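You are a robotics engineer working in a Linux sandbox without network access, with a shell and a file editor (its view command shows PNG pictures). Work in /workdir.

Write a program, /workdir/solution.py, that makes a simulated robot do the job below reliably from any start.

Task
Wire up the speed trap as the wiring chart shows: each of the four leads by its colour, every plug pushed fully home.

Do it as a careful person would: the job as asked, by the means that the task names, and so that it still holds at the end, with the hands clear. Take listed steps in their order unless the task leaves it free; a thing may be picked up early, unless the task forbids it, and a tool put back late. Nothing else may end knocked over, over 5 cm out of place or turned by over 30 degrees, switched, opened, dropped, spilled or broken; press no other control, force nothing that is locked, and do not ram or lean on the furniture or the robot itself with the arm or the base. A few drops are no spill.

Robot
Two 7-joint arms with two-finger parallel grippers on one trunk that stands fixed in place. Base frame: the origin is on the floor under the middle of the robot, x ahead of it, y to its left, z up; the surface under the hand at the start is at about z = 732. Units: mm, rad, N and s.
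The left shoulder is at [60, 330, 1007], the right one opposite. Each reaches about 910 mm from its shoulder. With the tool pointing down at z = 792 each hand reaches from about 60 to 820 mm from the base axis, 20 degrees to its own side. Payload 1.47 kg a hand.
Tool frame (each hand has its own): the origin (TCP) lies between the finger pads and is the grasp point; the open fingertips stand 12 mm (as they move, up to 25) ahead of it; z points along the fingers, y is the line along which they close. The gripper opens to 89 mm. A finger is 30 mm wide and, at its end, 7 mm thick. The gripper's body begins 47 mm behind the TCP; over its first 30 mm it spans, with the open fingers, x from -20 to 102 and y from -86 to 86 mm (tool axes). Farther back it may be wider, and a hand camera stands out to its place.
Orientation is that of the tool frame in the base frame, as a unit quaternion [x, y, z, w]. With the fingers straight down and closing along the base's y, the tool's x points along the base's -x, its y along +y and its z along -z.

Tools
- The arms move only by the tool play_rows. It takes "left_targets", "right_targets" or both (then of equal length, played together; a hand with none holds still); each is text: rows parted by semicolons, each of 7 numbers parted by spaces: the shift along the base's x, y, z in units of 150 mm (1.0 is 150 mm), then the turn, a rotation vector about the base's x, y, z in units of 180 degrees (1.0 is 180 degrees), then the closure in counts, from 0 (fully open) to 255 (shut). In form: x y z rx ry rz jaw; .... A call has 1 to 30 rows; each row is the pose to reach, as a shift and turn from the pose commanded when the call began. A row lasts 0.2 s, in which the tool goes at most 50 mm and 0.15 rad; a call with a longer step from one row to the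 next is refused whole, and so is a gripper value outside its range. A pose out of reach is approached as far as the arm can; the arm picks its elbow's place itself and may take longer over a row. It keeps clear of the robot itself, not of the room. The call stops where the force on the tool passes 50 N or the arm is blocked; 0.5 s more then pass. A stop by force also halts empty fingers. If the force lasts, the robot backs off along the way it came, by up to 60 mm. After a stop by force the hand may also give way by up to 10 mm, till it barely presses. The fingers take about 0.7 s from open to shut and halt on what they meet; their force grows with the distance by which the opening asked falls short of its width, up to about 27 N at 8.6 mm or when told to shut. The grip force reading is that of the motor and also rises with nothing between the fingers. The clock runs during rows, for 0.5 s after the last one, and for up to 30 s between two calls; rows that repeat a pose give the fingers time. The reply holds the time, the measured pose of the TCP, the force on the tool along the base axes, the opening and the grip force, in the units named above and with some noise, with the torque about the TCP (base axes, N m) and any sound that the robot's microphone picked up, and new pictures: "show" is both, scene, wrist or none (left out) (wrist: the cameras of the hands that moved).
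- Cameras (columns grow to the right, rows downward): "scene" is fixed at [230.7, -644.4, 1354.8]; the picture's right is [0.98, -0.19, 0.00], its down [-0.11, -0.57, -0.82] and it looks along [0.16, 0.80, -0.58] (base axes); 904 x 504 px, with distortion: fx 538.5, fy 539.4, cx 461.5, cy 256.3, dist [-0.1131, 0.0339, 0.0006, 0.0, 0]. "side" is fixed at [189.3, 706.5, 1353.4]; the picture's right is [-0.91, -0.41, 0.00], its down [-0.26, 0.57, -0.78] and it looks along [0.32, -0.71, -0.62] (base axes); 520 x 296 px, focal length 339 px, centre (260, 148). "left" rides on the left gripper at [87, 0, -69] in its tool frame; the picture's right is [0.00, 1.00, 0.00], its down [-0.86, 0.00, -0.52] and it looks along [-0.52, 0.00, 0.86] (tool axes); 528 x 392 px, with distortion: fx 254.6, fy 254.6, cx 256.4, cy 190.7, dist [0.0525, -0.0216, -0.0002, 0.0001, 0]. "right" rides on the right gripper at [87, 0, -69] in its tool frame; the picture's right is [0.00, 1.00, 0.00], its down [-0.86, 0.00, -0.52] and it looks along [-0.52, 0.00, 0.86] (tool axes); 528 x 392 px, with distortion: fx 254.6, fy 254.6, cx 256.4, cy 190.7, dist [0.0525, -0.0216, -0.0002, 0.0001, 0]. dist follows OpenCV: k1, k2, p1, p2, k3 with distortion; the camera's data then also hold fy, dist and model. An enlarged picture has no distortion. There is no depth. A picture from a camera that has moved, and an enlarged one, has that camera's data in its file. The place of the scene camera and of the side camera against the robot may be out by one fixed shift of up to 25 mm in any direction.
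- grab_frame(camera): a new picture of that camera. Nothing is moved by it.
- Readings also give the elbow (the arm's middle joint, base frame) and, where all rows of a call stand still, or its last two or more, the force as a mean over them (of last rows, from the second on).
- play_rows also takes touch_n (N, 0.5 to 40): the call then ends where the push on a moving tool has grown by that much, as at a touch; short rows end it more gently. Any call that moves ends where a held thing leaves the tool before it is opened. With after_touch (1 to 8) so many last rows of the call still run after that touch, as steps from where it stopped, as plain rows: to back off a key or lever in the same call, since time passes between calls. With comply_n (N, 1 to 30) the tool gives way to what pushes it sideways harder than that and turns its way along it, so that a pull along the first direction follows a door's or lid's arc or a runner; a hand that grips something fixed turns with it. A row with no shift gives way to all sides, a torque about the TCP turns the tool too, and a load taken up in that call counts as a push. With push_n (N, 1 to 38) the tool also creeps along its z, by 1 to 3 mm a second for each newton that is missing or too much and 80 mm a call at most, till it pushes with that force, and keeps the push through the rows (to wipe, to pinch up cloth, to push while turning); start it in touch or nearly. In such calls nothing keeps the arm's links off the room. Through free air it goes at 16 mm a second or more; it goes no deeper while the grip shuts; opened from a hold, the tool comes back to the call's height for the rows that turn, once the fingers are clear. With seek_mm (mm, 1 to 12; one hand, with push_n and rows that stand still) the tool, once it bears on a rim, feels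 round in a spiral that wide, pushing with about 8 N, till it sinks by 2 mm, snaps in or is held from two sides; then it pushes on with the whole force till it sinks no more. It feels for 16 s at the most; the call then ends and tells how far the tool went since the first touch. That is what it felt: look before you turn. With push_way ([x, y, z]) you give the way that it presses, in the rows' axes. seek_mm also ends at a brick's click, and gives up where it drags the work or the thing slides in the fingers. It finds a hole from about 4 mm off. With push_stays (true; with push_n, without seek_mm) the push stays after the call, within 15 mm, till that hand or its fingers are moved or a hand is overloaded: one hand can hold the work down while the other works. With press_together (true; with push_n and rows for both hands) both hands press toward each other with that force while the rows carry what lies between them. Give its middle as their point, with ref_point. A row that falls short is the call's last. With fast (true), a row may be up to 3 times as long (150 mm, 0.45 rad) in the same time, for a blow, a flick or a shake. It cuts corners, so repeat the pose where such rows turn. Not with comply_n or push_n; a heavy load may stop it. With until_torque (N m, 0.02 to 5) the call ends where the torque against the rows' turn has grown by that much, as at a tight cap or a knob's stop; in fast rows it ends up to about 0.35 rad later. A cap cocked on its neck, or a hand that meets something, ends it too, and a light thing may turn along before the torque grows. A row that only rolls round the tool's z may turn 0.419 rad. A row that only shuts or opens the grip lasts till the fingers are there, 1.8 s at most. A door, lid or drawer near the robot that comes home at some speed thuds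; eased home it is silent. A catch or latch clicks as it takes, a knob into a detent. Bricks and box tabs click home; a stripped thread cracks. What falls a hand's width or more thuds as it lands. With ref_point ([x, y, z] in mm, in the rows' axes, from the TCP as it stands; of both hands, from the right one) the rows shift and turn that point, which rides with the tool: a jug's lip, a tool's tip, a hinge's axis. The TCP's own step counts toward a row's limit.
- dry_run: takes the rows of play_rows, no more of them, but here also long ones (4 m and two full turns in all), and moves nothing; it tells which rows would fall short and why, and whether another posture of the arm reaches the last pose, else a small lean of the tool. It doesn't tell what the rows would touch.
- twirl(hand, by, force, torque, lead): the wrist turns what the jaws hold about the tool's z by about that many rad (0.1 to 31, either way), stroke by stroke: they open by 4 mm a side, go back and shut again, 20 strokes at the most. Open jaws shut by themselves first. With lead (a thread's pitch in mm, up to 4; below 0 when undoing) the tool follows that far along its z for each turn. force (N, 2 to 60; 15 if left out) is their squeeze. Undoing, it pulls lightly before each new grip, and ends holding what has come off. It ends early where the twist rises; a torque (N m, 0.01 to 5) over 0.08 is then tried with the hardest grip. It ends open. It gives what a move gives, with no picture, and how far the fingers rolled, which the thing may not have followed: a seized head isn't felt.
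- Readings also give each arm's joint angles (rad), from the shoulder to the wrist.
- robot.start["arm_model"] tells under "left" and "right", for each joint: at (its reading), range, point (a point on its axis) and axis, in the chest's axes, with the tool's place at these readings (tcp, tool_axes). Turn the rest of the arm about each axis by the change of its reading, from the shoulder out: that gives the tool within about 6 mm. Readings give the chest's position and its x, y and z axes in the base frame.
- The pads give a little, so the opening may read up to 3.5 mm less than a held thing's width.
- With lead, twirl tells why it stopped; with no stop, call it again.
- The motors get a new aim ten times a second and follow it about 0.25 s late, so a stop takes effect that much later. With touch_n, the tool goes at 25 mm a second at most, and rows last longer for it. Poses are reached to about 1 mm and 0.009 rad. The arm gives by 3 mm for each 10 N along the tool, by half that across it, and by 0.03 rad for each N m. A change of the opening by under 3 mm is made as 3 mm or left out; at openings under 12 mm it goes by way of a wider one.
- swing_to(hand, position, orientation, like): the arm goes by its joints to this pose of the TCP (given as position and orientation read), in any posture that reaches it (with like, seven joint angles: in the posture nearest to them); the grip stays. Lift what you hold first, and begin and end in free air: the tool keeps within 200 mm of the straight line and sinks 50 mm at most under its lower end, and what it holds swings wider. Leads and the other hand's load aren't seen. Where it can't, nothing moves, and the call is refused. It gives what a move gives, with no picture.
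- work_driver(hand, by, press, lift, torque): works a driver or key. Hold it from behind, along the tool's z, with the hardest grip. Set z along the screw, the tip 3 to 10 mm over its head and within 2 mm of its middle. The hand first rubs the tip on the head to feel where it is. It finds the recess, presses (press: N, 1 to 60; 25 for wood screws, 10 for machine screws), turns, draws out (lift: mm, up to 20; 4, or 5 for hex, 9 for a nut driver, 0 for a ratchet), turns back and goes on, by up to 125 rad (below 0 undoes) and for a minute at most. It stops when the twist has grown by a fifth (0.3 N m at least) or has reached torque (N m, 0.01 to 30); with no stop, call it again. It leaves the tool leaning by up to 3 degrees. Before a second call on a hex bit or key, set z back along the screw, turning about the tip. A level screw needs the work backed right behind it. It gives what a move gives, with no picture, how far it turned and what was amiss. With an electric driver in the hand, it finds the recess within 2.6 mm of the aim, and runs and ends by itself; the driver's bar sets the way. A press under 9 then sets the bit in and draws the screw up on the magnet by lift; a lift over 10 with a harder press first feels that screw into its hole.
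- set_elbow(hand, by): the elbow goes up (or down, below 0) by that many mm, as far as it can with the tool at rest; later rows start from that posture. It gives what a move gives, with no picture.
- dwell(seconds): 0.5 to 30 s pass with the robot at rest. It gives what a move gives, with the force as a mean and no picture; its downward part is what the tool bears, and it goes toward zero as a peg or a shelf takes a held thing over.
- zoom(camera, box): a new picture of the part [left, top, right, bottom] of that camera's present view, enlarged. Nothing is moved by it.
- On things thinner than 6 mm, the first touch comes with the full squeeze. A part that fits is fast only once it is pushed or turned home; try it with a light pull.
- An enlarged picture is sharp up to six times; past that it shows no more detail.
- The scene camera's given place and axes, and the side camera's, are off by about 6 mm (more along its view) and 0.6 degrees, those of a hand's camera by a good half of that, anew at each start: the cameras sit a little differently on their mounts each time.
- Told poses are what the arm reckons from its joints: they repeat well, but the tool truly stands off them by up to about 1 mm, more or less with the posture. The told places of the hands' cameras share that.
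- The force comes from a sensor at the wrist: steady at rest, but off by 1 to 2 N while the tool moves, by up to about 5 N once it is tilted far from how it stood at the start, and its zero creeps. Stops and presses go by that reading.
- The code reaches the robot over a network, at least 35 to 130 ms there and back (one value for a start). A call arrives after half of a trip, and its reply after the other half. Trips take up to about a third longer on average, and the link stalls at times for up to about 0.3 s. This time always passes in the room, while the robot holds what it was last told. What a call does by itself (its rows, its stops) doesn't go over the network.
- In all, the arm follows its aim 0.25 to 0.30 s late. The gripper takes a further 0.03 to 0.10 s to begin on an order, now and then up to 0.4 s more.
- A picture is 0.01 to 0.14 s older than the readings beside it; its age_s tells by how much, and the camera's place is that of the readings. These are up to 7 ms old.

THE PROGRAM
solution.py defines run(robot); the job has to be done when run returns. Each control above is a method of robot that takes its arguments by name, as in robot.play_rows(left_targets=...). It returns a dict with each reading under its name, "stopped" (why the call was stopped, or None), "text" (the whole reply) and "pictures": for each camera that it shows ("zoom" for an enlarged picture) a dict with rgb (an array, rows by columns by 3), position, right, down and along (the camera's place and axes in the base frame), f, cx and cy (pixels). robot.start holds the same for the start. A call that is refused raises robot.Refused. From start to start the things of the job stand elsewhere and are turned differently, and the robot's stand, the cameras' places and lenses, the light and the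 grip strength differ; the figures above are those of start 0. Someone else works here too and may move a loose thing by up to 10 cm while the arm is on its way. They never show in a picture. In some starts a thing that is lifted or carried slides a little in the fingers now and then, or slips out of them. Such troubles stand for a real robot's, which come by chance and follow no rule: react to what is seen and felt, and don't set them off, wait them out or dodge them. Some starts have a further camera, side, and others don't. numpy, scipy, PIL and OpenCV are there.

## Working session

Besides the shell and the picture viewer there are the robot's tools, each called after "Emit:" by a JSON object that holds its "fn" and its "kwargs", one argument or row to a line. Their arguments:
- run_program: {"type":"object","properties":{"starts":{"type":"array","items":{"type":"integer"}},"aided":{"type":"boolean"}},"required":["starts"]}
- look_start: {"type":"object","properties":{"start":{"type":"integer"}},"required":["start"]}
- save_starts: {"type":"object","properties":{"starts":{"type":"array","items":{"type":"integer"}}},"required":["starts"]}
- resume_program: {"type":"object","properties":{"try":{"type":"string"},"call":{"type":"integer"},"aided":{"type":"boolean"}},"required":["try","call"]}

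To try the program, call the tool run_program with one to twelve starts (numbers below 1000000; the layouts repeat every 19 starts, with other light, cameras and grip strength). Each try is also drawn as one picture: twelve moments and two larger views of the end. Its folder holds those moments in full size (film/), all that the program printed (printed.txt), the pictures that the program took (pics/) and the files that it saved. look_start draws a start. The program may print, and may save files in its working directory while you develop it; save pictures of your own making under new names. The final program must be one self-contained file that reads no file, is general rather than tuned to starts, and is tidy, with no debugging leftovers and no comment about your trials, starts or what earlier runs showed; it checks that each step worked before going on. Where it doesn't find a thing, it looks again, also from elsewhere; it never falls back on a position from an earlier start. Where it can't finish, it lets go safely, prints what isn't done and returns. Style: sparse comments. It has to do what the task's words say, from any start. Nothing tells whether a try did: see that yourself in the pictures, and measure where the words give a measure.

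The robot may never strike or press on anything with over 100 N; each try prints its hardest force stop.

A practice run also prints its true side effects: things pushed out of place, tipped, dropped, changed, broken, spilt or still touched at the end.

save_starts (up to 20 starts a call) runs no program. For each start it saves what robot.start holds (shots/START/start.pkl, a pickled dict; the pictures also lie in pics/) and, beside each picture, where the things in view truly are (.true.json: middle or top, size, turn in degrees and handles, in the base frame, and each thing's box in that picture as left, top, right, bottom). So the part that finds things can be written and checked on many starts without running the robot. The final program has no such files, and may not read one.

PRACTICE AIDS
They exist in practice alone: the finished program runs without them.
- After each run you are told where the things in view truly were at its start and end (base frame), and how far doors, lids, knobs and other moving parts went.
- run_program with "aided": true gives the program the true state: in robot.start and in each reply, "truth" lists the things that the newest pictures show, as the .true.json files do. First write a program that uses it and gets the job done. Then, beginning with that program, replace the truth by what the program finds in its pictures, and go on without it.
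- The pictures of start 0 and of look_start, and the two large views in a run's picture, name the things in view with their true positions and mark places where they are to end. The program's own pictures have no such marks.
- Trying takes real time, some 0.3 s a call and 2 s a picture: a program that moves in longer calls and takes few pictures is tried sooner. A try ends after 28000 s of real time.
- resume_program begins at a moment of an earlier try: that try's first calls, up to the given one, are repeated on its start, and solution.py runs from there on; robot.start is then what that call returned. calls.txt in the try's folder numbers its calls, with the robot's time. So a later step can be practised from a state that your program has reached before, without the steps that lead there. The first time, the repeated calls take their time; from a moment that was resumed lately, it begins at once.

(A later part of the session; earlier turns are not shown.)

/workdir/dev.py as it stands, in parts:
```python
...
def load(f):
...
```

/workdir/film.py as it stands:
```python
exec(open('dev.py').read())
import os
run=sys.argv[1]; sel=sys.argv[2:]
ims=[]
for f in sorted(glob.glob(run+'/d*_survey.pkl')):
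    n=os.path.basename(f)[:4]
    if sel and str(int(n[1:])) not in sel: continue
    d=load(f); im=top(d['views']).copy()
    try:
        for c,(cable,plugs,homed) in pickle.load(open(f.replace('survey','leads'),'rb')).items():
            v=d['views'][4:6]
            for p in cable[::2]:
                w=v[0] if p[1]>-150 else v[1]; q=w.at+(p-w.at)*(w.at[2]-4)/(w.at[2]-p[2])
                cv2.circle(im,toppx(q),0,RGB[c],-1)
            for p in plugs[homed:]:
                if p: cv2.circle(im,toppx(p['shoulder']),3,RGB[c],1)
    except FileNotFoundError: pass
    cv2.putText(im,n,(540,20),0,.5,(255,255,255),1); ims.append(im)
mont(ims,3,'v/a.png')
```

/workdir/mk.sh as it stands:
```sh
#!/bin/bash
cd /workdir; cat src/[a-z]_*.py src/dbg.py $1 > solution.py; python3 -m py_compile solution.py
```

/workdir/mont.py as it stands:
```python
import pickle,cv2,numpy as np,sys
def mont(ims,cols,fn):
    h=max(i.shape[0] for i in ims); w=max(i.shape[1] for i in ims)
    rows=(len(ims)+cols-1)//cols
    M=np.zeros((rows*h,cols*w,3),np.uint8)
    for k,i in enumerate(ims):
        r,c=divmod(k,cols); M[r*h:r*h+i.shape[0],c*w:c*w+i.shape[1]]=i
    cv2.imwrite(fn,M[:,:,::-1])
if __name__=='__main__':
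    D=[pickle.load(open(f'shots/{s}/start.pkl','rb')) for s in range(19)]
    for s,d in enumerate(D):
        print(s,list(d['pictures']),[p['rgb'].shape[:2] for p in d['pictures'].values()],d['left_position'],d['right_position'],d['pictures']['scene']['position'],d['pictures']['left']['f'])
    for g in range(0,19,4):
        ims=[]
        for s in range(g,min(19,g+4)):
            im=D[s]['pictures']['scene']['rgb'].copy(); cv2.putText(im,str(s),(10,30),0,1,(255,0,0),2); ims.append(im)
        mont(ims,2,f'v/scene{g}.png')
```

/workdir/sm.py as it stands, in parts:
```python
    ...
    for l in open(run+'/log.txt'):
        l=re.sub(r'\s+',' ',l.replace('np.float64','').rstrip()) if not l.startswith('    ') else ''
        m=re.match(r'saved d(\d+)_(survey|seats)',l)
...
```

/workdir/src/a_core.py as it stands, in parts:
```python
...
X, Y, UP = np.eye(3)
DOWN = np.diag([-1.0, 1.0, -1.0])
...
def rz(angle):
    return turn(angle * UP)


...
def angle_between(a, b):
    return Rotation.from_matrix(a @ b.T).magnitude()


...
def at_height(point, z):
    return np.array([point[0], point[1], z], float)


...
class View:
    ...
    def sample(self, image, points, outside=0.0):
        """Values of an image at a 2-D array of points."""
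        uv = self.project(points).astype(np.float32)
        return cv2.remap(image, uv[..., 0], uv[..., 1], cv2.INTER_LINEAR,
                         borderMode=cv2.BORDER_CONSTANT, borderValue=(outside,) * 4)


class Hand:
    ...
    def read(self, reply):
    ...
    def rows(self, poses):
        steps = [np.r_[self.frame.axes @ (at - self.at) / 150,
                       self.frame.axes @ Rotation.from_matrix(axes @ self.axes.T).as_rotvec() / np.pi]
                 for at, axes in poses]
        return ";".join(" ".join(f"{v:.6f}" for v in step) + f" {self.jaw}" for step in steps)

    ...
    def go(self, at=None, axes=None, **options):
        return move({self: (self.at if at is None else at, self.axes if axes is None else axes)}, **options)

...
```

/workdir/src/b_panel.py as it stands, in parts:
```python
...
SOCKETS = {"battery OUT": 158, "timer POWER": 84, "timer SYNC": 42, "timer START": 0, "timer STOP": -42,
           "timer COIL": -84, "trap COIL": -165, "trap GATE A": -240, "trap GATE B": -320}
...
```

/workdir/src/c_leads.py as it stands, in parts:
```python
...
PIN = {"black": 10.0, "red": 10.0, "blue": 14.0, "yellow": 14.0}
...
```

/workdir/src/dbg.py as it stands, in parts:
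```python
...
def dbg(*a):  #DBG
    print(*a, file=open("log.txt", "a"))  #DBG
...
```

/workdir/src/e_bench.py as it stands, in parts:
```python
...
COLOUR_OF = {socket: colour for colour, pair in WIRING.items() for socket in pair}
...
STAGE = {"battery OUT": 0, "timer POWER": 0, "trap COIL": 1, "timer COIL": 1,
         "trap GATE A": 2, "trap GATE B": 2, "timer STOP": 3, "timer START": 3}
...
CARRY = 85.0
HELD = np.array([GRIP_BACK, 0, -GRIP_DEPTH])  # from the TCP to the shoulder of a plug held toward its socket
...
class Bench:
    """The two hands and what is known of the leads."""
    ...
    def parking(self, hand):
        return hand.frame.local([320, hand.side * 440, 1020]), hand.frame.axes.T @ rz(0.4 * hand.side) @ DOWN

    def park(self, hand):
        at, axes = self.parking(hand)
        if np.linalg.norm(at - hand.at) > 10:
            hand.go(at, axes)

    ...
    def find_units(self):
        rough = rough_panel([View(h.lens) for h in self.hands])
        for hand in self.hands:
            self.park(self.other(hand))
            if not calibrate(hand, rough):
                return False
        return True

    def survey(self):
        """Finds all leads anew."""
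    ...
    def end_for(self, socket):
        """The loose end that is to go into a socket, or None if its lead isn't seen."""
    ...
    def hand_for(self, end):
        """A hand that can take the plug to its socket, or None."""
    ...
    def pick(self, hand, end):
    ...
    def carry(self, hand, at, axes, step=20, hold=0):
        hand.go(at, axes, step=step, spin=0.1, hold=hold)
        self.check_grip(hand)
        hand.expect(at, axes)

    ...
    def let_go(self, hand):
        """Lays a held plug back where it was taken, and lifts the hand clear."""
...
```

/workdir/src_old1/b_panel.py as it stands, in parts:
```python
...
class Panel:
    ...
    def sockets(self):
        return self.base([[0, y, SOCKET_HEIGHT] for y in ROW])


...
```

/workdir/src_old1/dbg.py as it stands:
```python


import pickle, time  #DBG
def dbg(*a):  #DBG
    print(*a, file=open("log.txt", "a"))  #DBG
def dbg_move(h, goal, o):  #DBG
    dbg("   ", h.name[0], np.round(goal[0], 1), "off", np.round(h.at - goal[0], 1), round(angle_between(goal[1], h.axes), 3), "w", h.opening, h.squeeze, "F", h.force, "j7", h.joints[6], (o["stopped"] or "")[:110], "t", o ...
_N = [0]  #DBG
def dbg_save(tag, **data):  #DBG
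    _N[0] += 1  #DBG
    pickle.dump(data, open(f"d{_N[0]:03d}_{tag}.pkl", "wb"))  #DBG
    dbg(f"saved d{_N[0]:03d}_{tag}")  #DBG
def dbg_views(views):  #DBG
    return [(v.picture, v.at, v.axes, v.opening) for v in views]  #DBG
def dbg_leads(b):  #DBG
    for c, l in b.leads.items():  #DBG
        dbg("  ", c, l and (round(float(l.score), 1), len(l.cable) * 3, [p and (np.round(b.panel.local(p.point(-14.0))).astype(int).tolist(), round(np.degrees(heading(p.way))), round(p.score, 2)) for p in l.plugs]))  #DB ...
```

View /workdir/v/b.png

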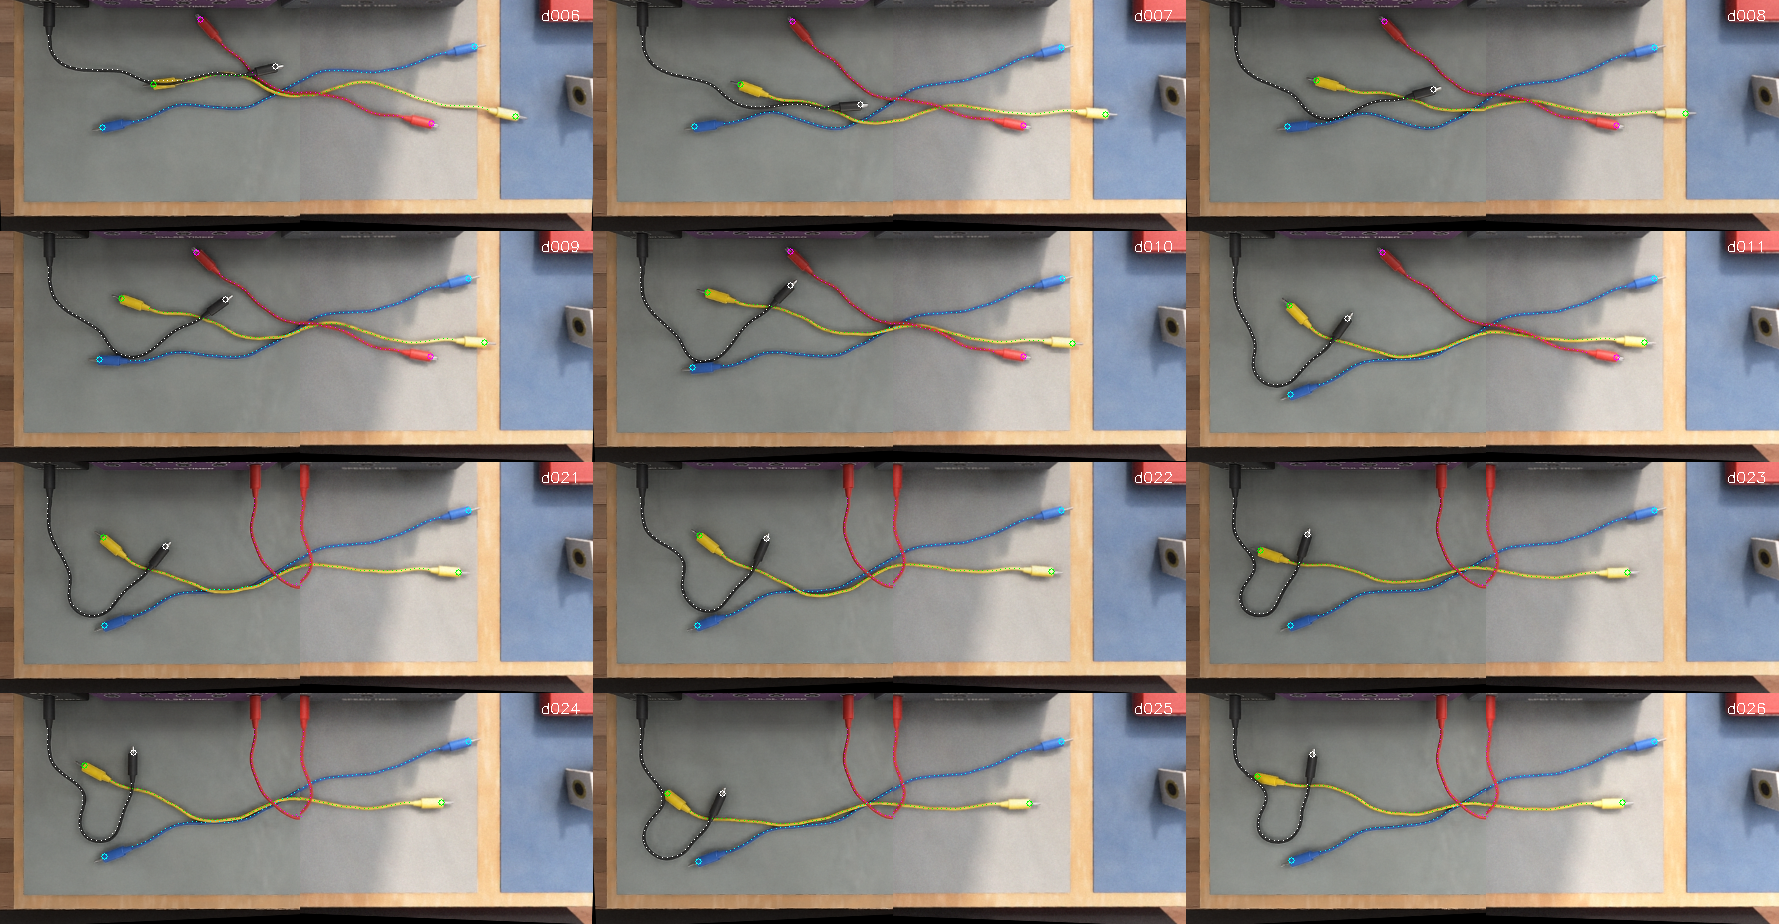

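View /workdir/v/a.png

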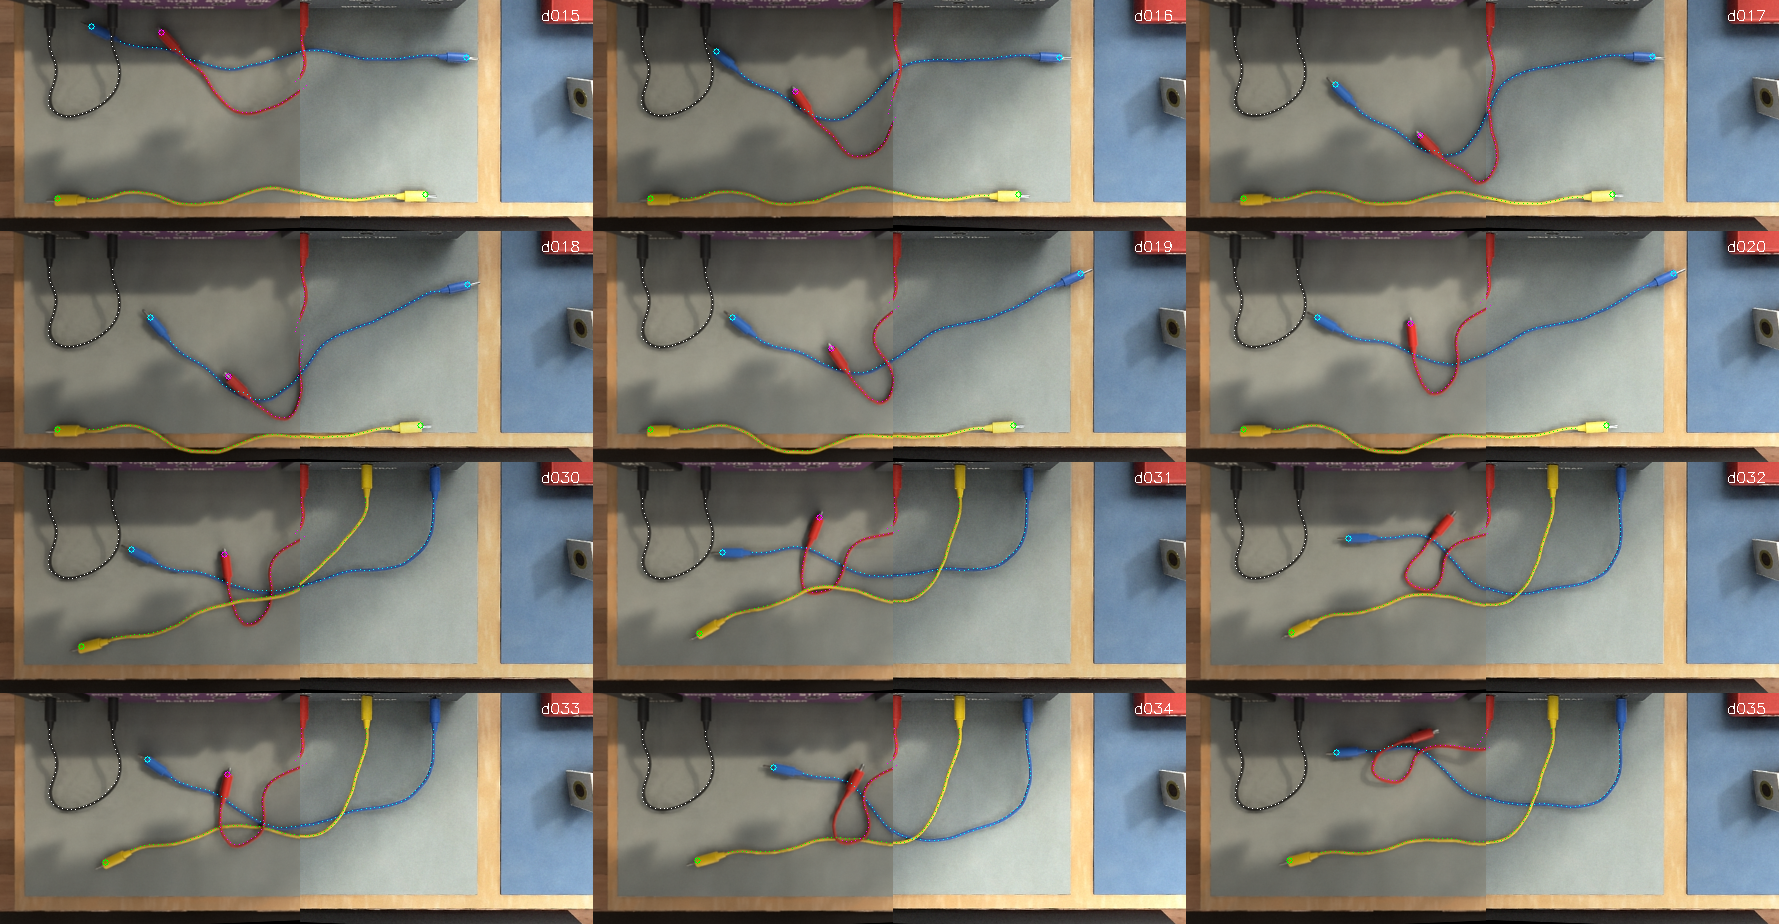

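```bash
cd /workdir && python3 film.py runs/012_start16 2 6 7 8 9 10 14 15 16 && cp v/a.png v/b.png && python3 film.py runs/012_start18 33 && cp v/a.png v/c.png && python3 film.py runs/012_start2 5 6 7 8 24 && python3 - <<'E'
import cv2,numpy as np
a,b,c=[cv2.imread(f'/workdir/v/{n}.png') for n in 'abc']
h,w=c.shape[0],593
a[-h:,-w:]=c[:,:w]
cv2.imwrite('/workdir/v/a.png',np.vstack([b,a]))
E
grep -A14 "d033_survey" runs/012_start18/log.txt | cut -c1-200
```

```text
saved d033_survey
   black 4.0 273 ('HOME', 0.64) ('HOME', 0.64)
   red 4.0 267 ('HOME', 0.82) ('HOME', 0.96)
   blue 4.0 432 ('HOME', 0.97) ('HOME', 0.89)
   yellow 4.0 414 ('HOME', 0.92) ([-247, 107, 5], 105, 1.0)
  room timer START -41.4 False
    l [-150.   267.3  287.6] off [-0.2 -0.1 -0.6] 0.003 w 88.8 0.1 F [-0.09999979  0.00020521 -0.2       ] j7 -2.342  t 471.8 
    dry right [-170.    4.   28.] {'right hand would fall short': 'row 1, 2, 3 (row 1: joint 1 at its end (1 is at the shoulder); short by 144.0 mm and 0.157 rad; another posture of the arm reaches th
    dry right [-151.   15.   28.] {'right hand would fall short': 'row 1, 2, 3 (row 1: joint 1 at its end (1 is at the shoulder); short by 136.0 mm and 0.157 rad; another posture of the arm reaches th
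    dry right [-170.    4.   28.] {'right hand would fall short': 'row 1, 2, 3 (row 1: joint 1 at its end (1 is at the shoulder); short by 153.0 mm and 0.227 rad; another posture of the arm reaches th
    dry right [-133.   53.   28.] {'right hand would fall short': 'row 1, 2, 3 (row 1: joint 1 at its end (1 is at the shoulder); short by 123.0 mm and 0.14 rad; another posture of the arm reaches the
    dry right [-151.   15.   28.] {'right hand would fall short': 'row 1, 2, 3 (row 1: joint 1 at its end (1 is at the shoulder); short by 145.0 mm and 0.244 rad; another posture of the arm reaches th
    dry right [-127.   42.   28.] {'right hand would fall short': 'row 1, 2, 3 (row 1: joint 1 at its end (1 is at the shoulder); short by 110.0 mm and 0.14 rad; another posture of the arm reaches the
    dry right [-133.   53.   28.] {'right hand would fall short': 'row 1, 2, 3 (row 1: joint 1 at its end (1 is at the shoulder); short by 133.0 mm and 0.227 rad; another posture of the arm reaches th
    dry right [-121.   29.   28.] {'right hand would fall short': 'row 1, 2, 3 (row 1: joint 1 at its end (1 is at the shoulder); short by 94.0 mm and 0.122 rad; another posture of the arm reaches the
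```

View /workdir/v/a.png

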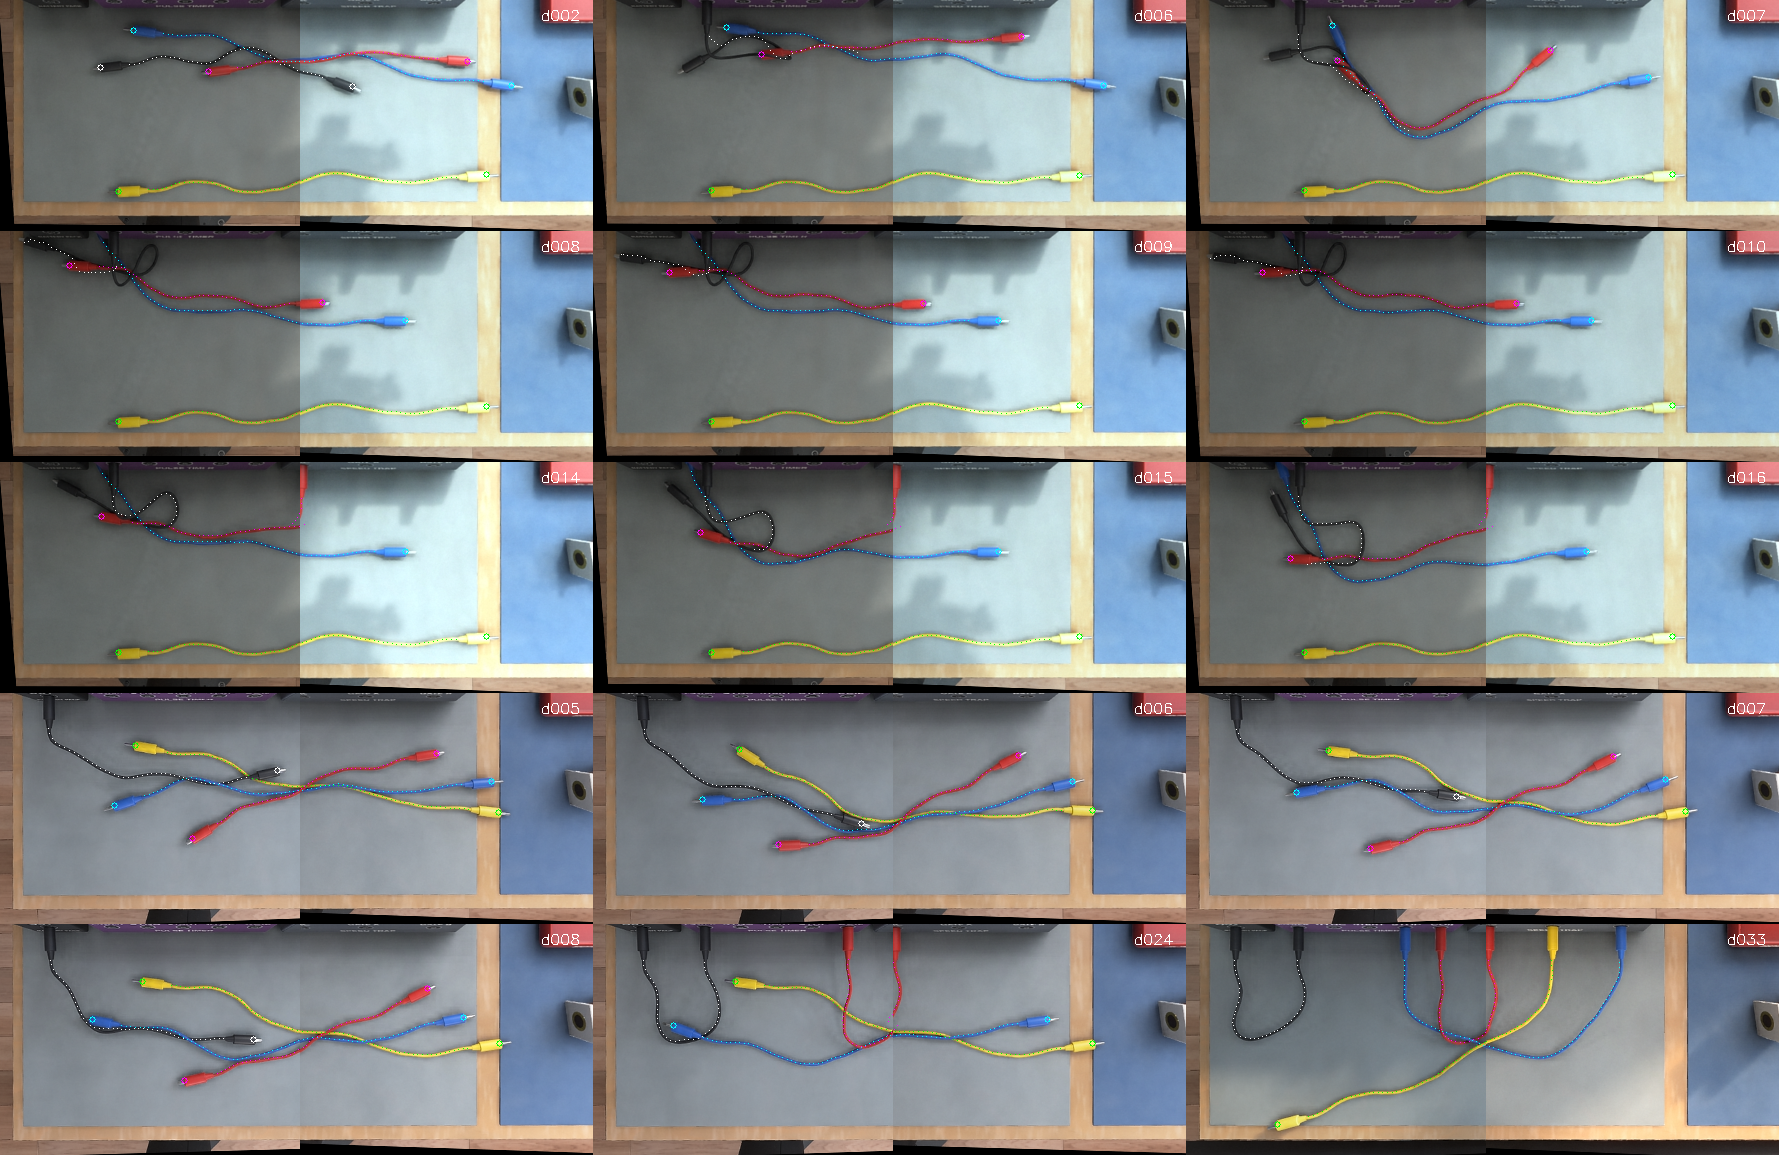

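```bash
cd /workdir && python3 - <<'E'
import pickle,numpy as np
s=pickle.load(open('shots/0/start.pkl','rb'))
for h in ('left','right'):
    m=s['arm_model'][h]; print(h, m if not isinstance(m,dict) else {k:(v if k!='joints' else '') for k,v in m.items()})
    for j in m['joints']: print('  ',j)
E
grep -h "dry.*short" runs/012_start*/log.txt | grep -v "^    dry right \[-1[2-7]" | cut -c1-230 | sort | uniq | head -20; grep -E "^   (black|red|blue|yellow)" runs/012_start*/log.txt | sed 's/np.float64//g' | awk '$3<3.55' | cut -c10-140 | head -50
```

```text
left {'at': [1.31476, -0.78156, -0.7004, 2.10347, -0.47438, 1.67429, -2.41903], 'range': [[-3.05433, 3.05433], [-2.02458, 2.05949], [-3.05433, 3.05433], [-0.05236, 3.15905], [-3.05433, 3.05433], [-1.65806, 3.10669], [-3.05433, 3.05433]], 'point': [[60.0, 330.0, 0.0], [60.0, 330.0, 0.0], [7.7, 529.6, 208.0], [47.7, 510.6, 236.3], [321.3, 316.7, 340.3], [321.3, 316.7, 340.3], [378.3, 266.4, 243.3]], 'axis': [[0.0, 0.0, -1.0], [0.9674, 0.2533, 0.0], [0.1784, -0.6814, -0.7099], [0.6237, 0.6363, -0.454], [-0.7462, 0.6576, -0.1035], [0.6611, 0.7503, 0.0004], [-0.0003, -0.0002, 1.0]], 'slides': [False, False, False, False, False, False, False], 'tcp': [378.4, 266.5, 93.5], 'tool_axes': [[-1.0, -0.0002, -0.0003], [-0.0002, 1.0, 0.0002], [0.0003, 0.0002, -1.0]]}
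    dry right [-112.  -31.   28.] {'right hand would fall short': 'row 1, 2, 3 (row 1: joint 1 at its end (1 is at the shoulder); short by 91.0 mm and 0.122 rad; another posture of the arm reaches the last pose)'}
    dry right [-112.  -31.   28.] {'right hand would fall short': 'row 1, 2, 3 (row 1: joint 1 at its end (1 is at the shoulder); short by 92.0 mm and 0.122 rad; another posture of the arm reaches the last pose)'}
    dry right [-112.  -31.   28.] {'right hand would fall short': 'row 1, 2, 3 (row 1: joint 1 at its end (1 is at the shoulder); short by 93.0 mm and 0.122 rad; another posture of the arm reaches the last pose)'}
    dry right [-112.  -32.   28.] {'right hand would fall short': 'row 1, 2, 3 (row 1: joint 1 at its end (1 is at the shoulder); short by 91.0 mm and 0.122 rad; another posture of the arm reaches the last pose)'}
    dry right [-112.  -32.   28.] {'right hand would fall short': 'row 1, 2, 3 (row 1: joint 1 at its end (1 is at the shoulder); short by 92.0 mm and 0.122 rad; another posture of the arm reaches the last pose)'}
    dry right [-112.  -32.   28.] {'right hand would fall short': 'row 1, 2, 3 (row 1: joint 1 at its end (1 is at the shoulder); short by 93.0 mm and 0.122 rad; another posture of the arm reaches the last pose)'}
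    dry right [-118.  -18.   28.] {'right hand would fall short': 'row 1, 2, 3 (row 1: joint 1 at its end (1 is at the shoulder); short by 108.0 mm and 0.14 rad; another posture of the arm reaches the last pose)'}
    dry right [-118.  -18.   28.] {'right hand would fall short': 'row 1, 2, 3 (row 1: joint 1 at its end (1 is at the shoulder); short by 109.0 mm and 0.14 rad; another posture of the arm reaches the last pose)'}
    dry right [-118.  -18.   28.] {'right hand would fall short': 'row 1, 2, 3 (row 1: joint 1 at its end (1 is at the shoulder); short by 110.0 mm and 0.14 rad; another posture of the arm reaches the last pose)'}
    dry right [-118.  -18.   28.] {'right hand would fall short': 'row 1, 2, 3 (row 1: joint 1 at its end (1 is at the shoulder); short by 116.0 mm and 0.209 rad; another posture of the arm reaches the last pose)'}
    dry right [-118.  -18.   28.] {'right hand would fall short': 'row 1, 2, 3 (row 1: joint 1 at its end (1 is at the shoulder); short by 117.0 mm and 0.209 rad; another posture of the arm reaches the last pose)'}
    dry right [-118.  -18.   28.] {'right hand would fall short': 'row 1, 2, 3 (row 1: joint 1 at its end (1 is at the shoulder); short by 119.0 mm and 0.209 rad; another posture of the arm reaches the last pose)'}
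    dry right [-201.  191.   28.] {'right hand would fall short': 'row 1, 2, 3 (row 1: joint 1 at its end (1 is at the shoulder); short by 91.0 mm and 0.105 rad; another posture of the arm reaches the last pose)'}
    dry right [-23.  84.  56.] {'right hand would fall short': 'row 4 (row 4: joint 1 at its end (1 is at the shoulder); short by 42.0 mm and 0.297 rad; another posture of the arm reaches the last pose)'}
    dry right [-23.  84.  56.] {'right hand would fall short': 'row 4 (row 4: joint 1 at its end (1 is at the shoulder); short by 42.0 mm and 0.314 rad; another posture of the arm reaches the last pose)'}
    dry right [-23.  84.  56.] {'right hand would fall short': 'row 4 (row 4: joint 1 at its end (1 is at the shoulder); short by 43.0 mm and 0.489 rad; another posture of the arm reaches the last pose)'}
    dry right [-23.  84.  56.] {'right hand would fall short': 'row 4 (row 4: joint 1 at its end (1 is at the shoulder); short by 45.0 mm and 0.436 rad; another posture of the arm reaches the last pose)'}
    dry right [-23.  84.  56.] {'right hand would fall short': 'row 4 (row 4: joint 1 at its end (1 is at the shoulder); short by 65.0 mm and 0.559 rad; another posture of the arm reaches the last pose)'}
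start16/log.txt:   black 2.8 234 ('HOME', 0.4) None
start16/log.txt:   black 2.8 210 ('HOME', 0.43) None
start16/log.txt:   black 1.6 153 ('HOME', 0.33) None
start16/log.txt:   blue 3.1 402 ([-106, -273, 6], -90, 0.98) None
start16/log.txt:   black 1.4 141 ('HOME', 0.33) None
start16/log.txt:   blue 3.2 402 ([-106, -273, 6], -90, 0.98) None
start16/log.txt:   black 1.5 147 ('HOME', 0.32) None
start16/log.txt:   blue 3.2 402 ([-106, -273, 6], -90, 0.98) None
start16/log.txt:   black 2.0 150 ('HOME', 0.37) None
start16/log.txt:   blue 3.2 402 ([-106, -273, 6], -90, 0.98) None
start16/log.txt:   black 2.4 174 ('HOME', 0.32) None
start16/log.txt:   black 3.2 222 ('HOME', 0.35) None
start16/log.txt:   black 3.0 210 ('HOME', 0.33) None
start17/log.txt:   red 3.3 261 ('HOME', 0.92) None
start17/log.txt:   red 2.9 201 ('HOME', 0.93) None
start17/log.txt:   red 3.1 219 ('HOME', 0.91) None
start17/log.txt:   red 2.8 201 ('HOME', 0.92) None
start17/log.txt:   red 3.0 309 ('HOME', 0.89) None
start17/log.txt:   red 2.8 201 ('HOME', 0.9) None
start17/log.txt:   red 2.6 342 ('HOME', 0.92) None
start17/log.txt:   red 2.7 198 ('HOME', 0.91) None
start17/log.txt:   red 3.1 216 ('HOME', 0.91) NoneTraceback (most recent call last):
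  File "<stdin>", line 5, in <module>
KeyError: 'joints'
```

```bash
cd /workdir && cat > e8.py <<'E'


def run(robot):
    b = Bench(robot)
    L, R = b.hands
    def grid(h):
        for yaw in (0, 1.57 * h.side):
            for x in (230, 300, 380, 450):
                row = ""
                for y in range(330, -451, -65):
                    at = np.array([x, y, 757.0]); axes = rz(yaw) @ DOWN
                    r = robot.dry_run(**{f"{h.name}_targets": h.rows([(at + 140 * UP, axes), (at, axes)])})
                    t = r.get(f"{h.name} hand would fall short")
                    row += " ." if not t else " " + (t.split("joint ")[1][0] if "joint " in t else "b" if "body" in t or "itself" in t else "x")
                dbg(h.name, yaw, x, row)
    for h in b.hands:
        b.park(h); dbg(h.name, h.joints)
    for h in b.hands:
        grid(h)
    for h in b.hands:
        like = [-0.3, -0.4, 0, 2.0, 0, 1.6, h.joints[6]]
        at, axes = b.parking(h)
        r = robot.swing_to(hand=h.name, position=list(at), orientation=list(Rotation.from_matrix(axes).as_quat()), like=like)
        h.read(r); dbg(h.name, h.joints, r["clock"], r[f"{h.name}_elbow"])
    for h in b.hands:
        grid(h)
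    for k in range(3):
        for h in b.hands:
            for at, yaw in (([260, -h.side * 130, 897], 0), ([420, h.side * 100, 897], 1.57 * h.side)):
                h.go(np.array(at, float), rz(yaw) @ DOWN); dbg("J", h.name, h.joints, np.round(h.at))
            b.park(h); dbg("J", h.name, "parked", h.joints)
E
./mk.sh e8.py
```

```text
(no output)
```

Emit:
{"fn": "run_program", "kwargs": {
  "starts": [0]
}}

```text
start 0: the program ran to its end; ended at 97 s after 438 calls; force stops 0; side effects: none; picture: runs/013_start0/film.png
truly, at the start (base frame, mm): yellow lead middle [226.0, 54.0, 735.0]; yellow plug middle [222.0, 282.0, 738.0], turned 8.0 degrees; yellow plug middle [231.0, -174.0, 738.0], turned 20.0 degrees; blue lead middle [354.0, 22.0, 735.0]; blue plug middle [330.0, 257.0, 738.0], turned 11.0 degrees; blue plug middle [378.0, -213.0, 738.0], turned 12.0 degrees; red lead middle [324.0, 23.0, 735.0]; red plug middle [318.0, 178.0, 738.0], turned 177.0 degrees; red plug middle [331.0, -133.0, 738.0], turned 107.0 degrees; black lead middle [414.0, 101.0, 735.0]; black plug middle [434.0, 255.0, 738.0], turned 145.0 degrees; black plug middle [393.0, -54.0, 738.0], turned 19.0 degrees
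truly, at the end (base frame, mm): yellow lead middle [226.0, 54.0, 735.0]; yellow plug middle [222.0, 282.0, 738.0], turned 8.0 degrees; yellow plug middle [231.0, -174.0, 738.0], turned 20.0 degrees; blue lead middle [354.0, 22.0, 735.0]; blue plug middle [330.0, 257.0, 738.0], turned 11.0 degrees; blue plug middle [378.0, -213.0, 738.0], turned 12.0 degrees; red lead middle [324.0, 23.0, 735.0]; red plug middle [318.0, 178.0, 738.0], turned 177.0 degrees; red plug middle [331.0, -133.0, 738.0], turned 107.0 degrees; black lead middle [414.0, 101.0, 735.0]; black plug middle [434.0, 255.0, 738.0], turned 145.0 degrees; black plug middle [393.0, -54.0, 738.0], turned 19.0 degrees; new coil middle [360.0, -400.0, 755.0], turned -82.0 degrees; clamp nut middle [464.0, -620.0, 804.0], turned -90.0 degrees; scrap tray middle [500.0, -400.0, 746.0], turned -90.0 degrees; clamp bridge middle [510.0, -620.0, 802.0], turned -90.0 degrees
```

```bash
cd /workdir && grep -v "^    " runs/013_start0/log.txt | cut -c1-200
```

```text
left [ 0.878 -1.164 -0.766  2.412 -0.696  1.716 -2.349]
right [ 0.358 -0.831 -0.539  2.457 -0.394  1.45  -2.719]
left 0 230  b . . . . . . . . . x x x
left 0 300  . . . . . . . . . . . x x
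left 0 380  . . . . . . . . . . x x x
left 0 450  . . . . . . . . . . x x x
left 1.57 230  2 . . . . . . . . . . x x
left 1.57 300  . . . . . . . . . . . x x
left 1.57 380  . . . . . . . . . . x x x
left 1.57 450  . . . . . . . . . . x x x
right 0 230  x . . . . . . . . . b . .
right 0 300  . . . . . . . . . . . . .
right 0 380  x . . . . . . . . . . . .
right 0 450  x . . . . . . . . . . . .
right -1.57 230  . . . . . . . . . . 2 . .
right -1.57 300  . . . . . . . . . . . . .
right -1.57 380  x . . . . . . . . . . . .
right -1.57 450  x . . . . . . . . . . . .
left [ 0.188 -0.773 -0.433  2.471 -0.302  1.403 -2.822] 22.2 [-103.1, 384.1, 1249.9]
right [ 0.157 -0.759 -0.408  2.468 -0.284  1.398 -2.84 ] 23.9 [-102.0, -377.1, 1253.0]
left 0 230  b . . . . . . . . . x x x
left 0 300  . . . . . . . . . . . x x
left 0 380  . . . . . . . . . . x x x
left 0 450  . . . . . . . . . . x x x
left 1.57 230  2 . . . . . . . . . . x x
left 1.57 300  . . . . . . . . . . . x x
left 1.57 380  . . . . . . . . . . x x x
left 1.57 450  . . . . . . . . . . x x x
right 0 230  x . . . . . . . . . b . .
right 0 300  . . . . . . . . . . . . .
right 0 380  x . . . . . . . . . . . .
right 0 450  x . . . . . . . . . . . .
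right -1.57 230  . . . . . . . . . . 2 . .
right -1.57 300  . . . . . . . . . . . . .
right -1.57 380  x . . . . . . . . . . . .
right -1.57 450  x . . . . . . . . . . . .
J left [ 0.745  0.199  0.436  2.023 -0.099  0.941 -1.908] [ 261. -130.  898.]
J left [ 0.428 -0.049  0.145  2.311  0.012  0.88  -1.009] [419.  99. 896.]
J left parked [ 0.298 -0.813 -0.501  2.463 -0.356  1.435 -2.751]
J right [ 0.707  0.197  0.475  2.033 -0.106  0.932 -1.899] [260. 130. 897.]
J right [ 0.386 -0.051  0.178  2.309  0.016  0.887 -1.021] [ 420. -101.  897.]
J right parked [ 0.248 -0.805 -0.473  2.473 -0.333  1.415 -2.789]
J left [ 0.859  0.195  0.321  2.021 -0.08   0.937 -1.915] [ 259. -131.  897.]
J left [ 0.534 -0.051  0.031  2.313  0.009  0.874 -1.014] [421. 101. 897.]
J left parked [ 0.375 -0.855 -0.548  2.468 -0.407  1.45  -2.697]
J right [ 0.801  0.197  0.375  2.021 -0.087  0.946 -1.918] [261. 130. 897.]
J right [ 0.48  -0.054  0.087  2.314  0.009  0.878 -1.014] [ 419. -100.  897.]
J right parked [ 0.335 -0.827 -0.532  2.464 -0.382  1.436 -2.73 ]
J left [ 0.951  0.192  0.216  2.014 -0.045  0.949 -1.951] [ 261. -129.  898.]
J left [ 0.632 -0.049 -0.059  2.309 -0.007  0.887 -0.995] [420. 100. 897.]
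J left parked [ 0.483 -0.89  -0.609  2.452 -0.461  1.492 -2.63 ]
J right [ 0.908  0.18   0.262  2.032 -0.059  0.934 -1.939] [261. 129. 899.]
J right [ 5.900e-01 -4.900e-02 -1.900e-02  2.311e+00  2.000e-03  8.810e-01
 -1.011e+00] [419. -99. 896.]
J right parked [ 0.447 -0.874 -0.595  2.454 -0.445  1.48  -2.663]
```

```bash
cd /workdir && cat > t8.py <<'E'
exec(open('dev.py').read())
ims=[]
for run,socks in (('012_start10',(0,1,3,7)),('012_start2',(0,1,2,3)),('012_start16',(0,1,3,7)),('012_start17',(0,1,2,5)),('012_start14',(0,3,5,7))):
    d=load(f'runs/{run}/d*_seats.pkl'); row=[]
    for k in socks:
        sock=list(STAGE)[k]; y=SOCKETS[sock]
        for v in sorted(d['views'],key=lambda v:abs(v.at[1]-y))[:2]:
            Xs,Ys=np.meshgrid(np.arange(12,-56,-.3),np.arange(y+28,y-28,-.3),indexing='ij')
            im=v.sample(v.rgb,np.stack([Xs,Ys,0*Xs+36],-1)); im=(255*(im/255.)**.7).astype(np.uint8)
            for x in (0,-26,-38): r=int((12-x)/.3); im[r,:25]=(0,255,0)
            ims.append(im)
mont(ims,8,'v/a.png')
E
python3 t8.py
```

```text
(no output)
```

View /workdir/v/a.png

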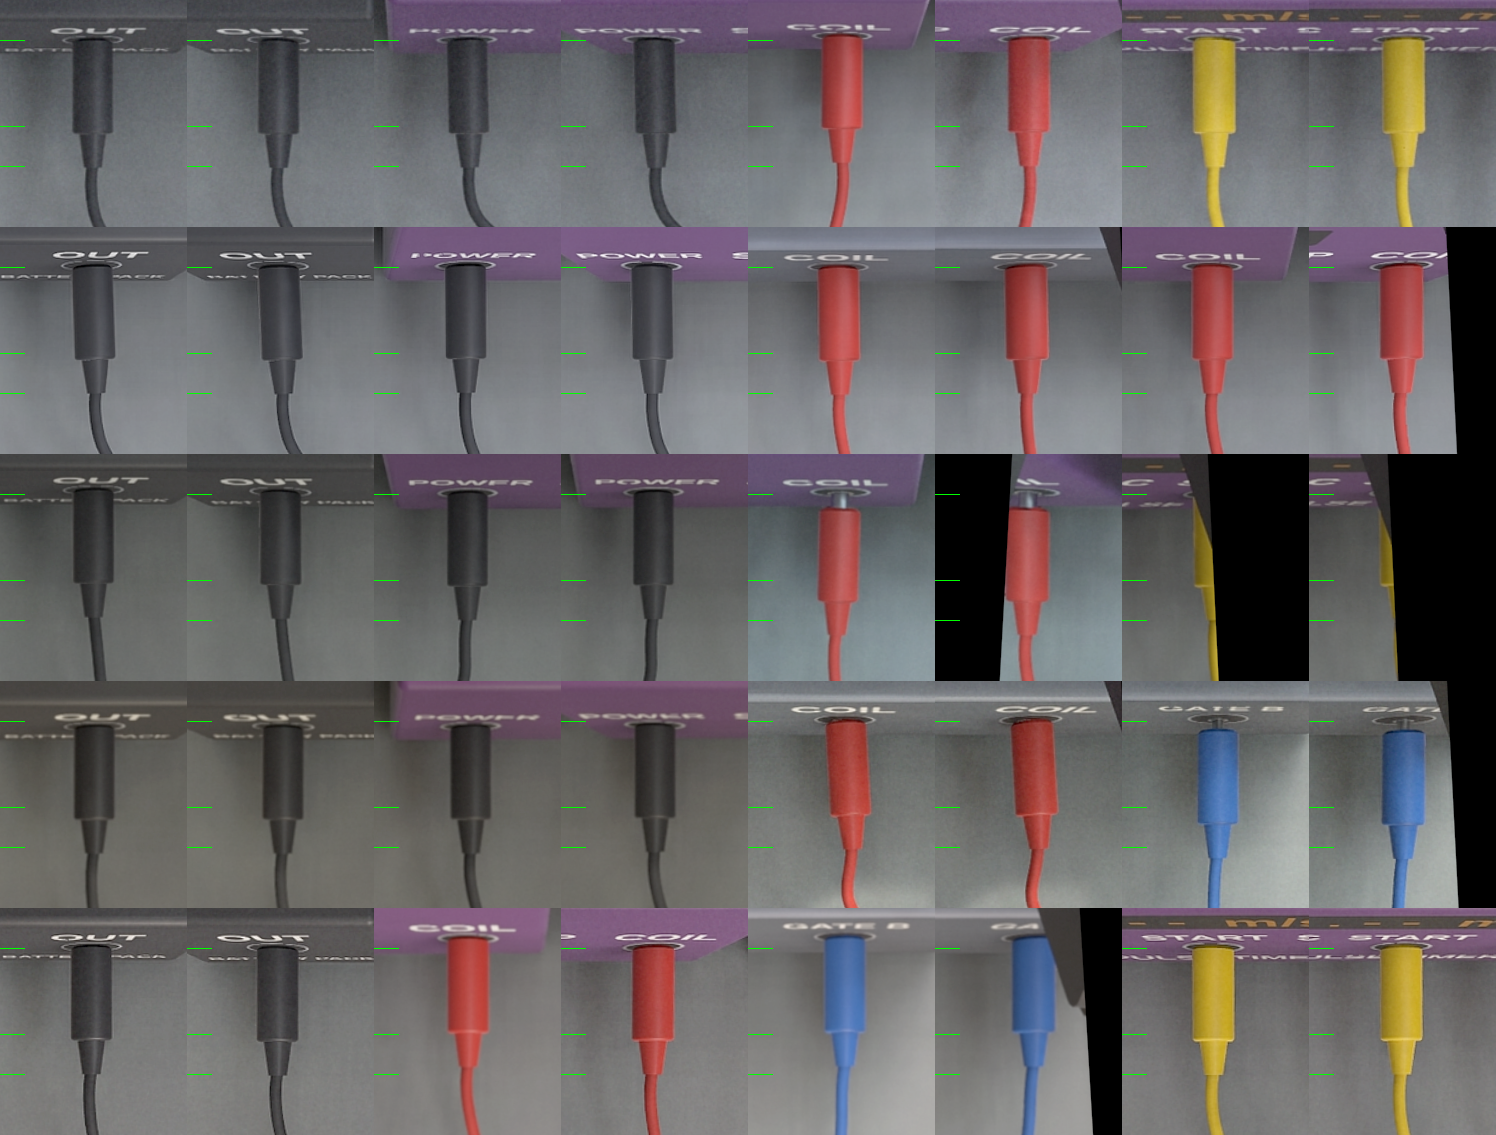

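```bash
cd /workdir && tail -32 runs/012_start16/log.txt | grep -E "^    [lr]" | cut -c1-210 | head -9; cat > e9.py <<'E'


def run(robot):
    b = Bench(robot)
    b.find_units(); b.survey()
    for sock in ("battery OUT", "trap GATE A"):
        end = b.end_for(sock); hand = b.hand_for(end)
        b.pick(hand, end)
        colour = COLOUR_OF[sock]
        seated = hand.sockets[sock] - HELD
        before = seated - (PIN[colour] + 6) * X
        b.carry(hand, at_height(hand.at, CARRY), hand.axes)
        b.carry(hand, at_height(before - 15 * X, CARRY), DOWN)
        b.carry(hand, before, DOWN, step=10, hold=2)
        for d in np.arange(-PIN[colour] - 2, 6.1, 2):
            r = hand.go(seated + d * X, DOWN, hold=3)
            dbg("P", sock, d, np.round(hand.at - seated, 1), np.round(hand.force, 1), "snap" in r["text"], r["stopped"])
        for d in np.arange(2, -PIN[colour] - 6, -3):
            r = hand.go(seated + d * X, DOWN, hold=3)
            dbg("Q", sock, d, np.round(hand.at - seated, 1), np.round(hand.force, 1), "heard" in r["text"], r["stopped"])
        for off in ((0, 0), (1, 0), (-1, 0), (0, 1), (0, -1), (2, 0), (-2, 0), (0, 2), (0, -2), (3, 0), (0, 3), (0, 0)):
            o = np.r_[0, off]
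            hand.go(before + o - 3 * X, DOWN, step=4, hold=2)
            hand.go(seated + o + X, DOWN, step=1.5, touch_n=3); c = np.round(hand.at - seated, 1)
            r = hand.go(seated + o + 8 * X, DOWN, step=1.5, touch_n=27)
            dbg("O", sock, off, c, np.round(hand.at - seated, 1), np.round(hand.force, 1), round(angle_between(hand.axes, DOWN), 3), "snap" in r["text"], (r["stopped"] or "")[:20], hand.opening)
            hand.go(before + o - 3 * X, DOWN, step=3)
        b.let_go(hand)
        b.survey()
E
./mk.sh e9.py
```

```text
    l [-133.    13.3   24.9] off [ 0.1  0.1 -0.1] 0.0 w 12.4 23.7 F [ 0.63997768 -0.04035549  0.18      ] j7 -1.264  t 675.9 
    l [-132.9   13.4   85. ] off [-0.5  0.8 -0. ] 0.0 w 12.4 23.7 F [ 0.59977772 -0.40033322  0.        ] j7 -1.258  t 677.3 
    l [-58. -42.  85.] off [0.8 0.3 0.4] 0.005 w 12.4 23.6 F [ 7.99999877e-01 -4.44370581e-04 -1.00000000e-01] j7 -2.339  t 680.3 
    l [-43.  -42.   55.5] off [-0.2 -0.4 -0.3] 0.002 w 12.4 23.8 F [0.65001101 0.01963895 0.06      ] j7 -2.347  t 682.1 
    l [-22.  -42.   55.5] off [-12.3  -0.4  -0.9] 0.008 w 12.4 23.6 F [-0.29988886  0.20016661 -0.2       ] j7 -2.363 stopped in row 9 (left hand): the force on the tool changed by as much as was asked; the com
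    l [-34.3 -42.4  54.6] off [14.7 -0.5  0.2] 0.112 w 12.0 23.6 F [-13.01896483   1.86723184   1.51      ] j7 -2.409 stopped in row 10 (left hand): it sank and bears again, or is held from two sides; the comma
    l [-19.6 -42.9  54.8] off [ 0.2  0.7 -0.1] 0.005 w 19.6 0.1 F [-2.97866087  2.41165491  0.81      ] j7 -2.41  t 690.1 
    l [-20.4 -42.2  84.7] off [ 0.4 -1.1 -0.4] 0.005 w 20.0 0.1 F [ 6.99999892e-01 -3.88824258e-04 -2.00000000e-01] j7 -2.407  t 691.5 
    l [-20.  -43.3 200. ] off [-0.6 -0.1  0.9] 0.002 w 20.0 0.0 F [ 6.99999892e-01 -3.88824258e-04  2.00000000e-01] j7 -2.405  t 693.1 
```

Emit:
{"fn": "run_program", "kwargs": {
  "starts": [14]
}}

```text
start 14: the program ran to its end; ended at 416 s after 218 calls; force stops 0; side effects: none; picture: runs/014_start14/film.png
truly, at the start (base frame, mm): yellow lead middle [238.0, 73.0, 735.0]; yellow plug middle [223.0, 300.0, 738.0], turned 10.0 degrees; yellow plug middle [253.0, -155.0, 738.0], turned 23.0 degrees; blue lead middle [336.0, 24.0, 735.0]; blue plug middle [301.0, 257.0, 738.0], turned 14.0 degrees; blue plug middle [372.0, -210.0, 738.0], turned 15.0 degrees; red lead middle [389.0, -73.0, 735.0]; red plug middle [335.0, 73.0, 738.0], turned -165.0 degrees; red plug middle [442.0, -219.0, 738.0], turned 118.0 degrees; black lead middle [406.0, 64.0, 735.0]; black plug middle [385.0, 218.0, 738.0], turned 161.0 degrees; black plug middle [427.0, -90.0, 738.0], turned 32.0 degrees; wiring chart middle [784.0, 40.0, 923.0], turned -90.0 degrees; new coil middle [360.0, -400.0, 755.0], turned -82.0 degrees; scrap tray middle [500.0, -400.0, 746.0], turned -90.0 degrees
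truly, at the end (base frame, mm): yellow lead middle [304.0, 25.0, 735.0]; yellow plug middle [233.0, 238.0, 738.0], turned -167.0 degrees; yellow plug middle [444.0, -125.0, 738.0], turned 80.0 degrees; blue lead middle [336.0, 24.0, 735.0]; blue plug middle [301.0, 257.0, 738.0], turned 13.0 degrees; blue plug middle [371.0, -210.0, 738.0], turned -174.0 degrees; red lead middle [389.0, -73.0, 735.0]; red plug middle [335.0, 73.0, 738.0], turned -177.0 degrees; red plug middle [442.0, -219.0, 738.0], turned -170.0 degrees; black lead middle [335.0, 138.0, 737.0]; black plug middle [393.0, 231.0, 738.0], turned 152.0 degrees; black plug middle [395.0, 26.0, 738.0], turned 45.0 degrees; new coil middle [360.0, -400.0, 755.0], turned -82.0 degrees; scrap tray middle [500.0, -400.0, 746.0], turned -90.0 degrees; wiring chart middle [784.0, 40.0, 923.0], turned -90.0 degrees
```

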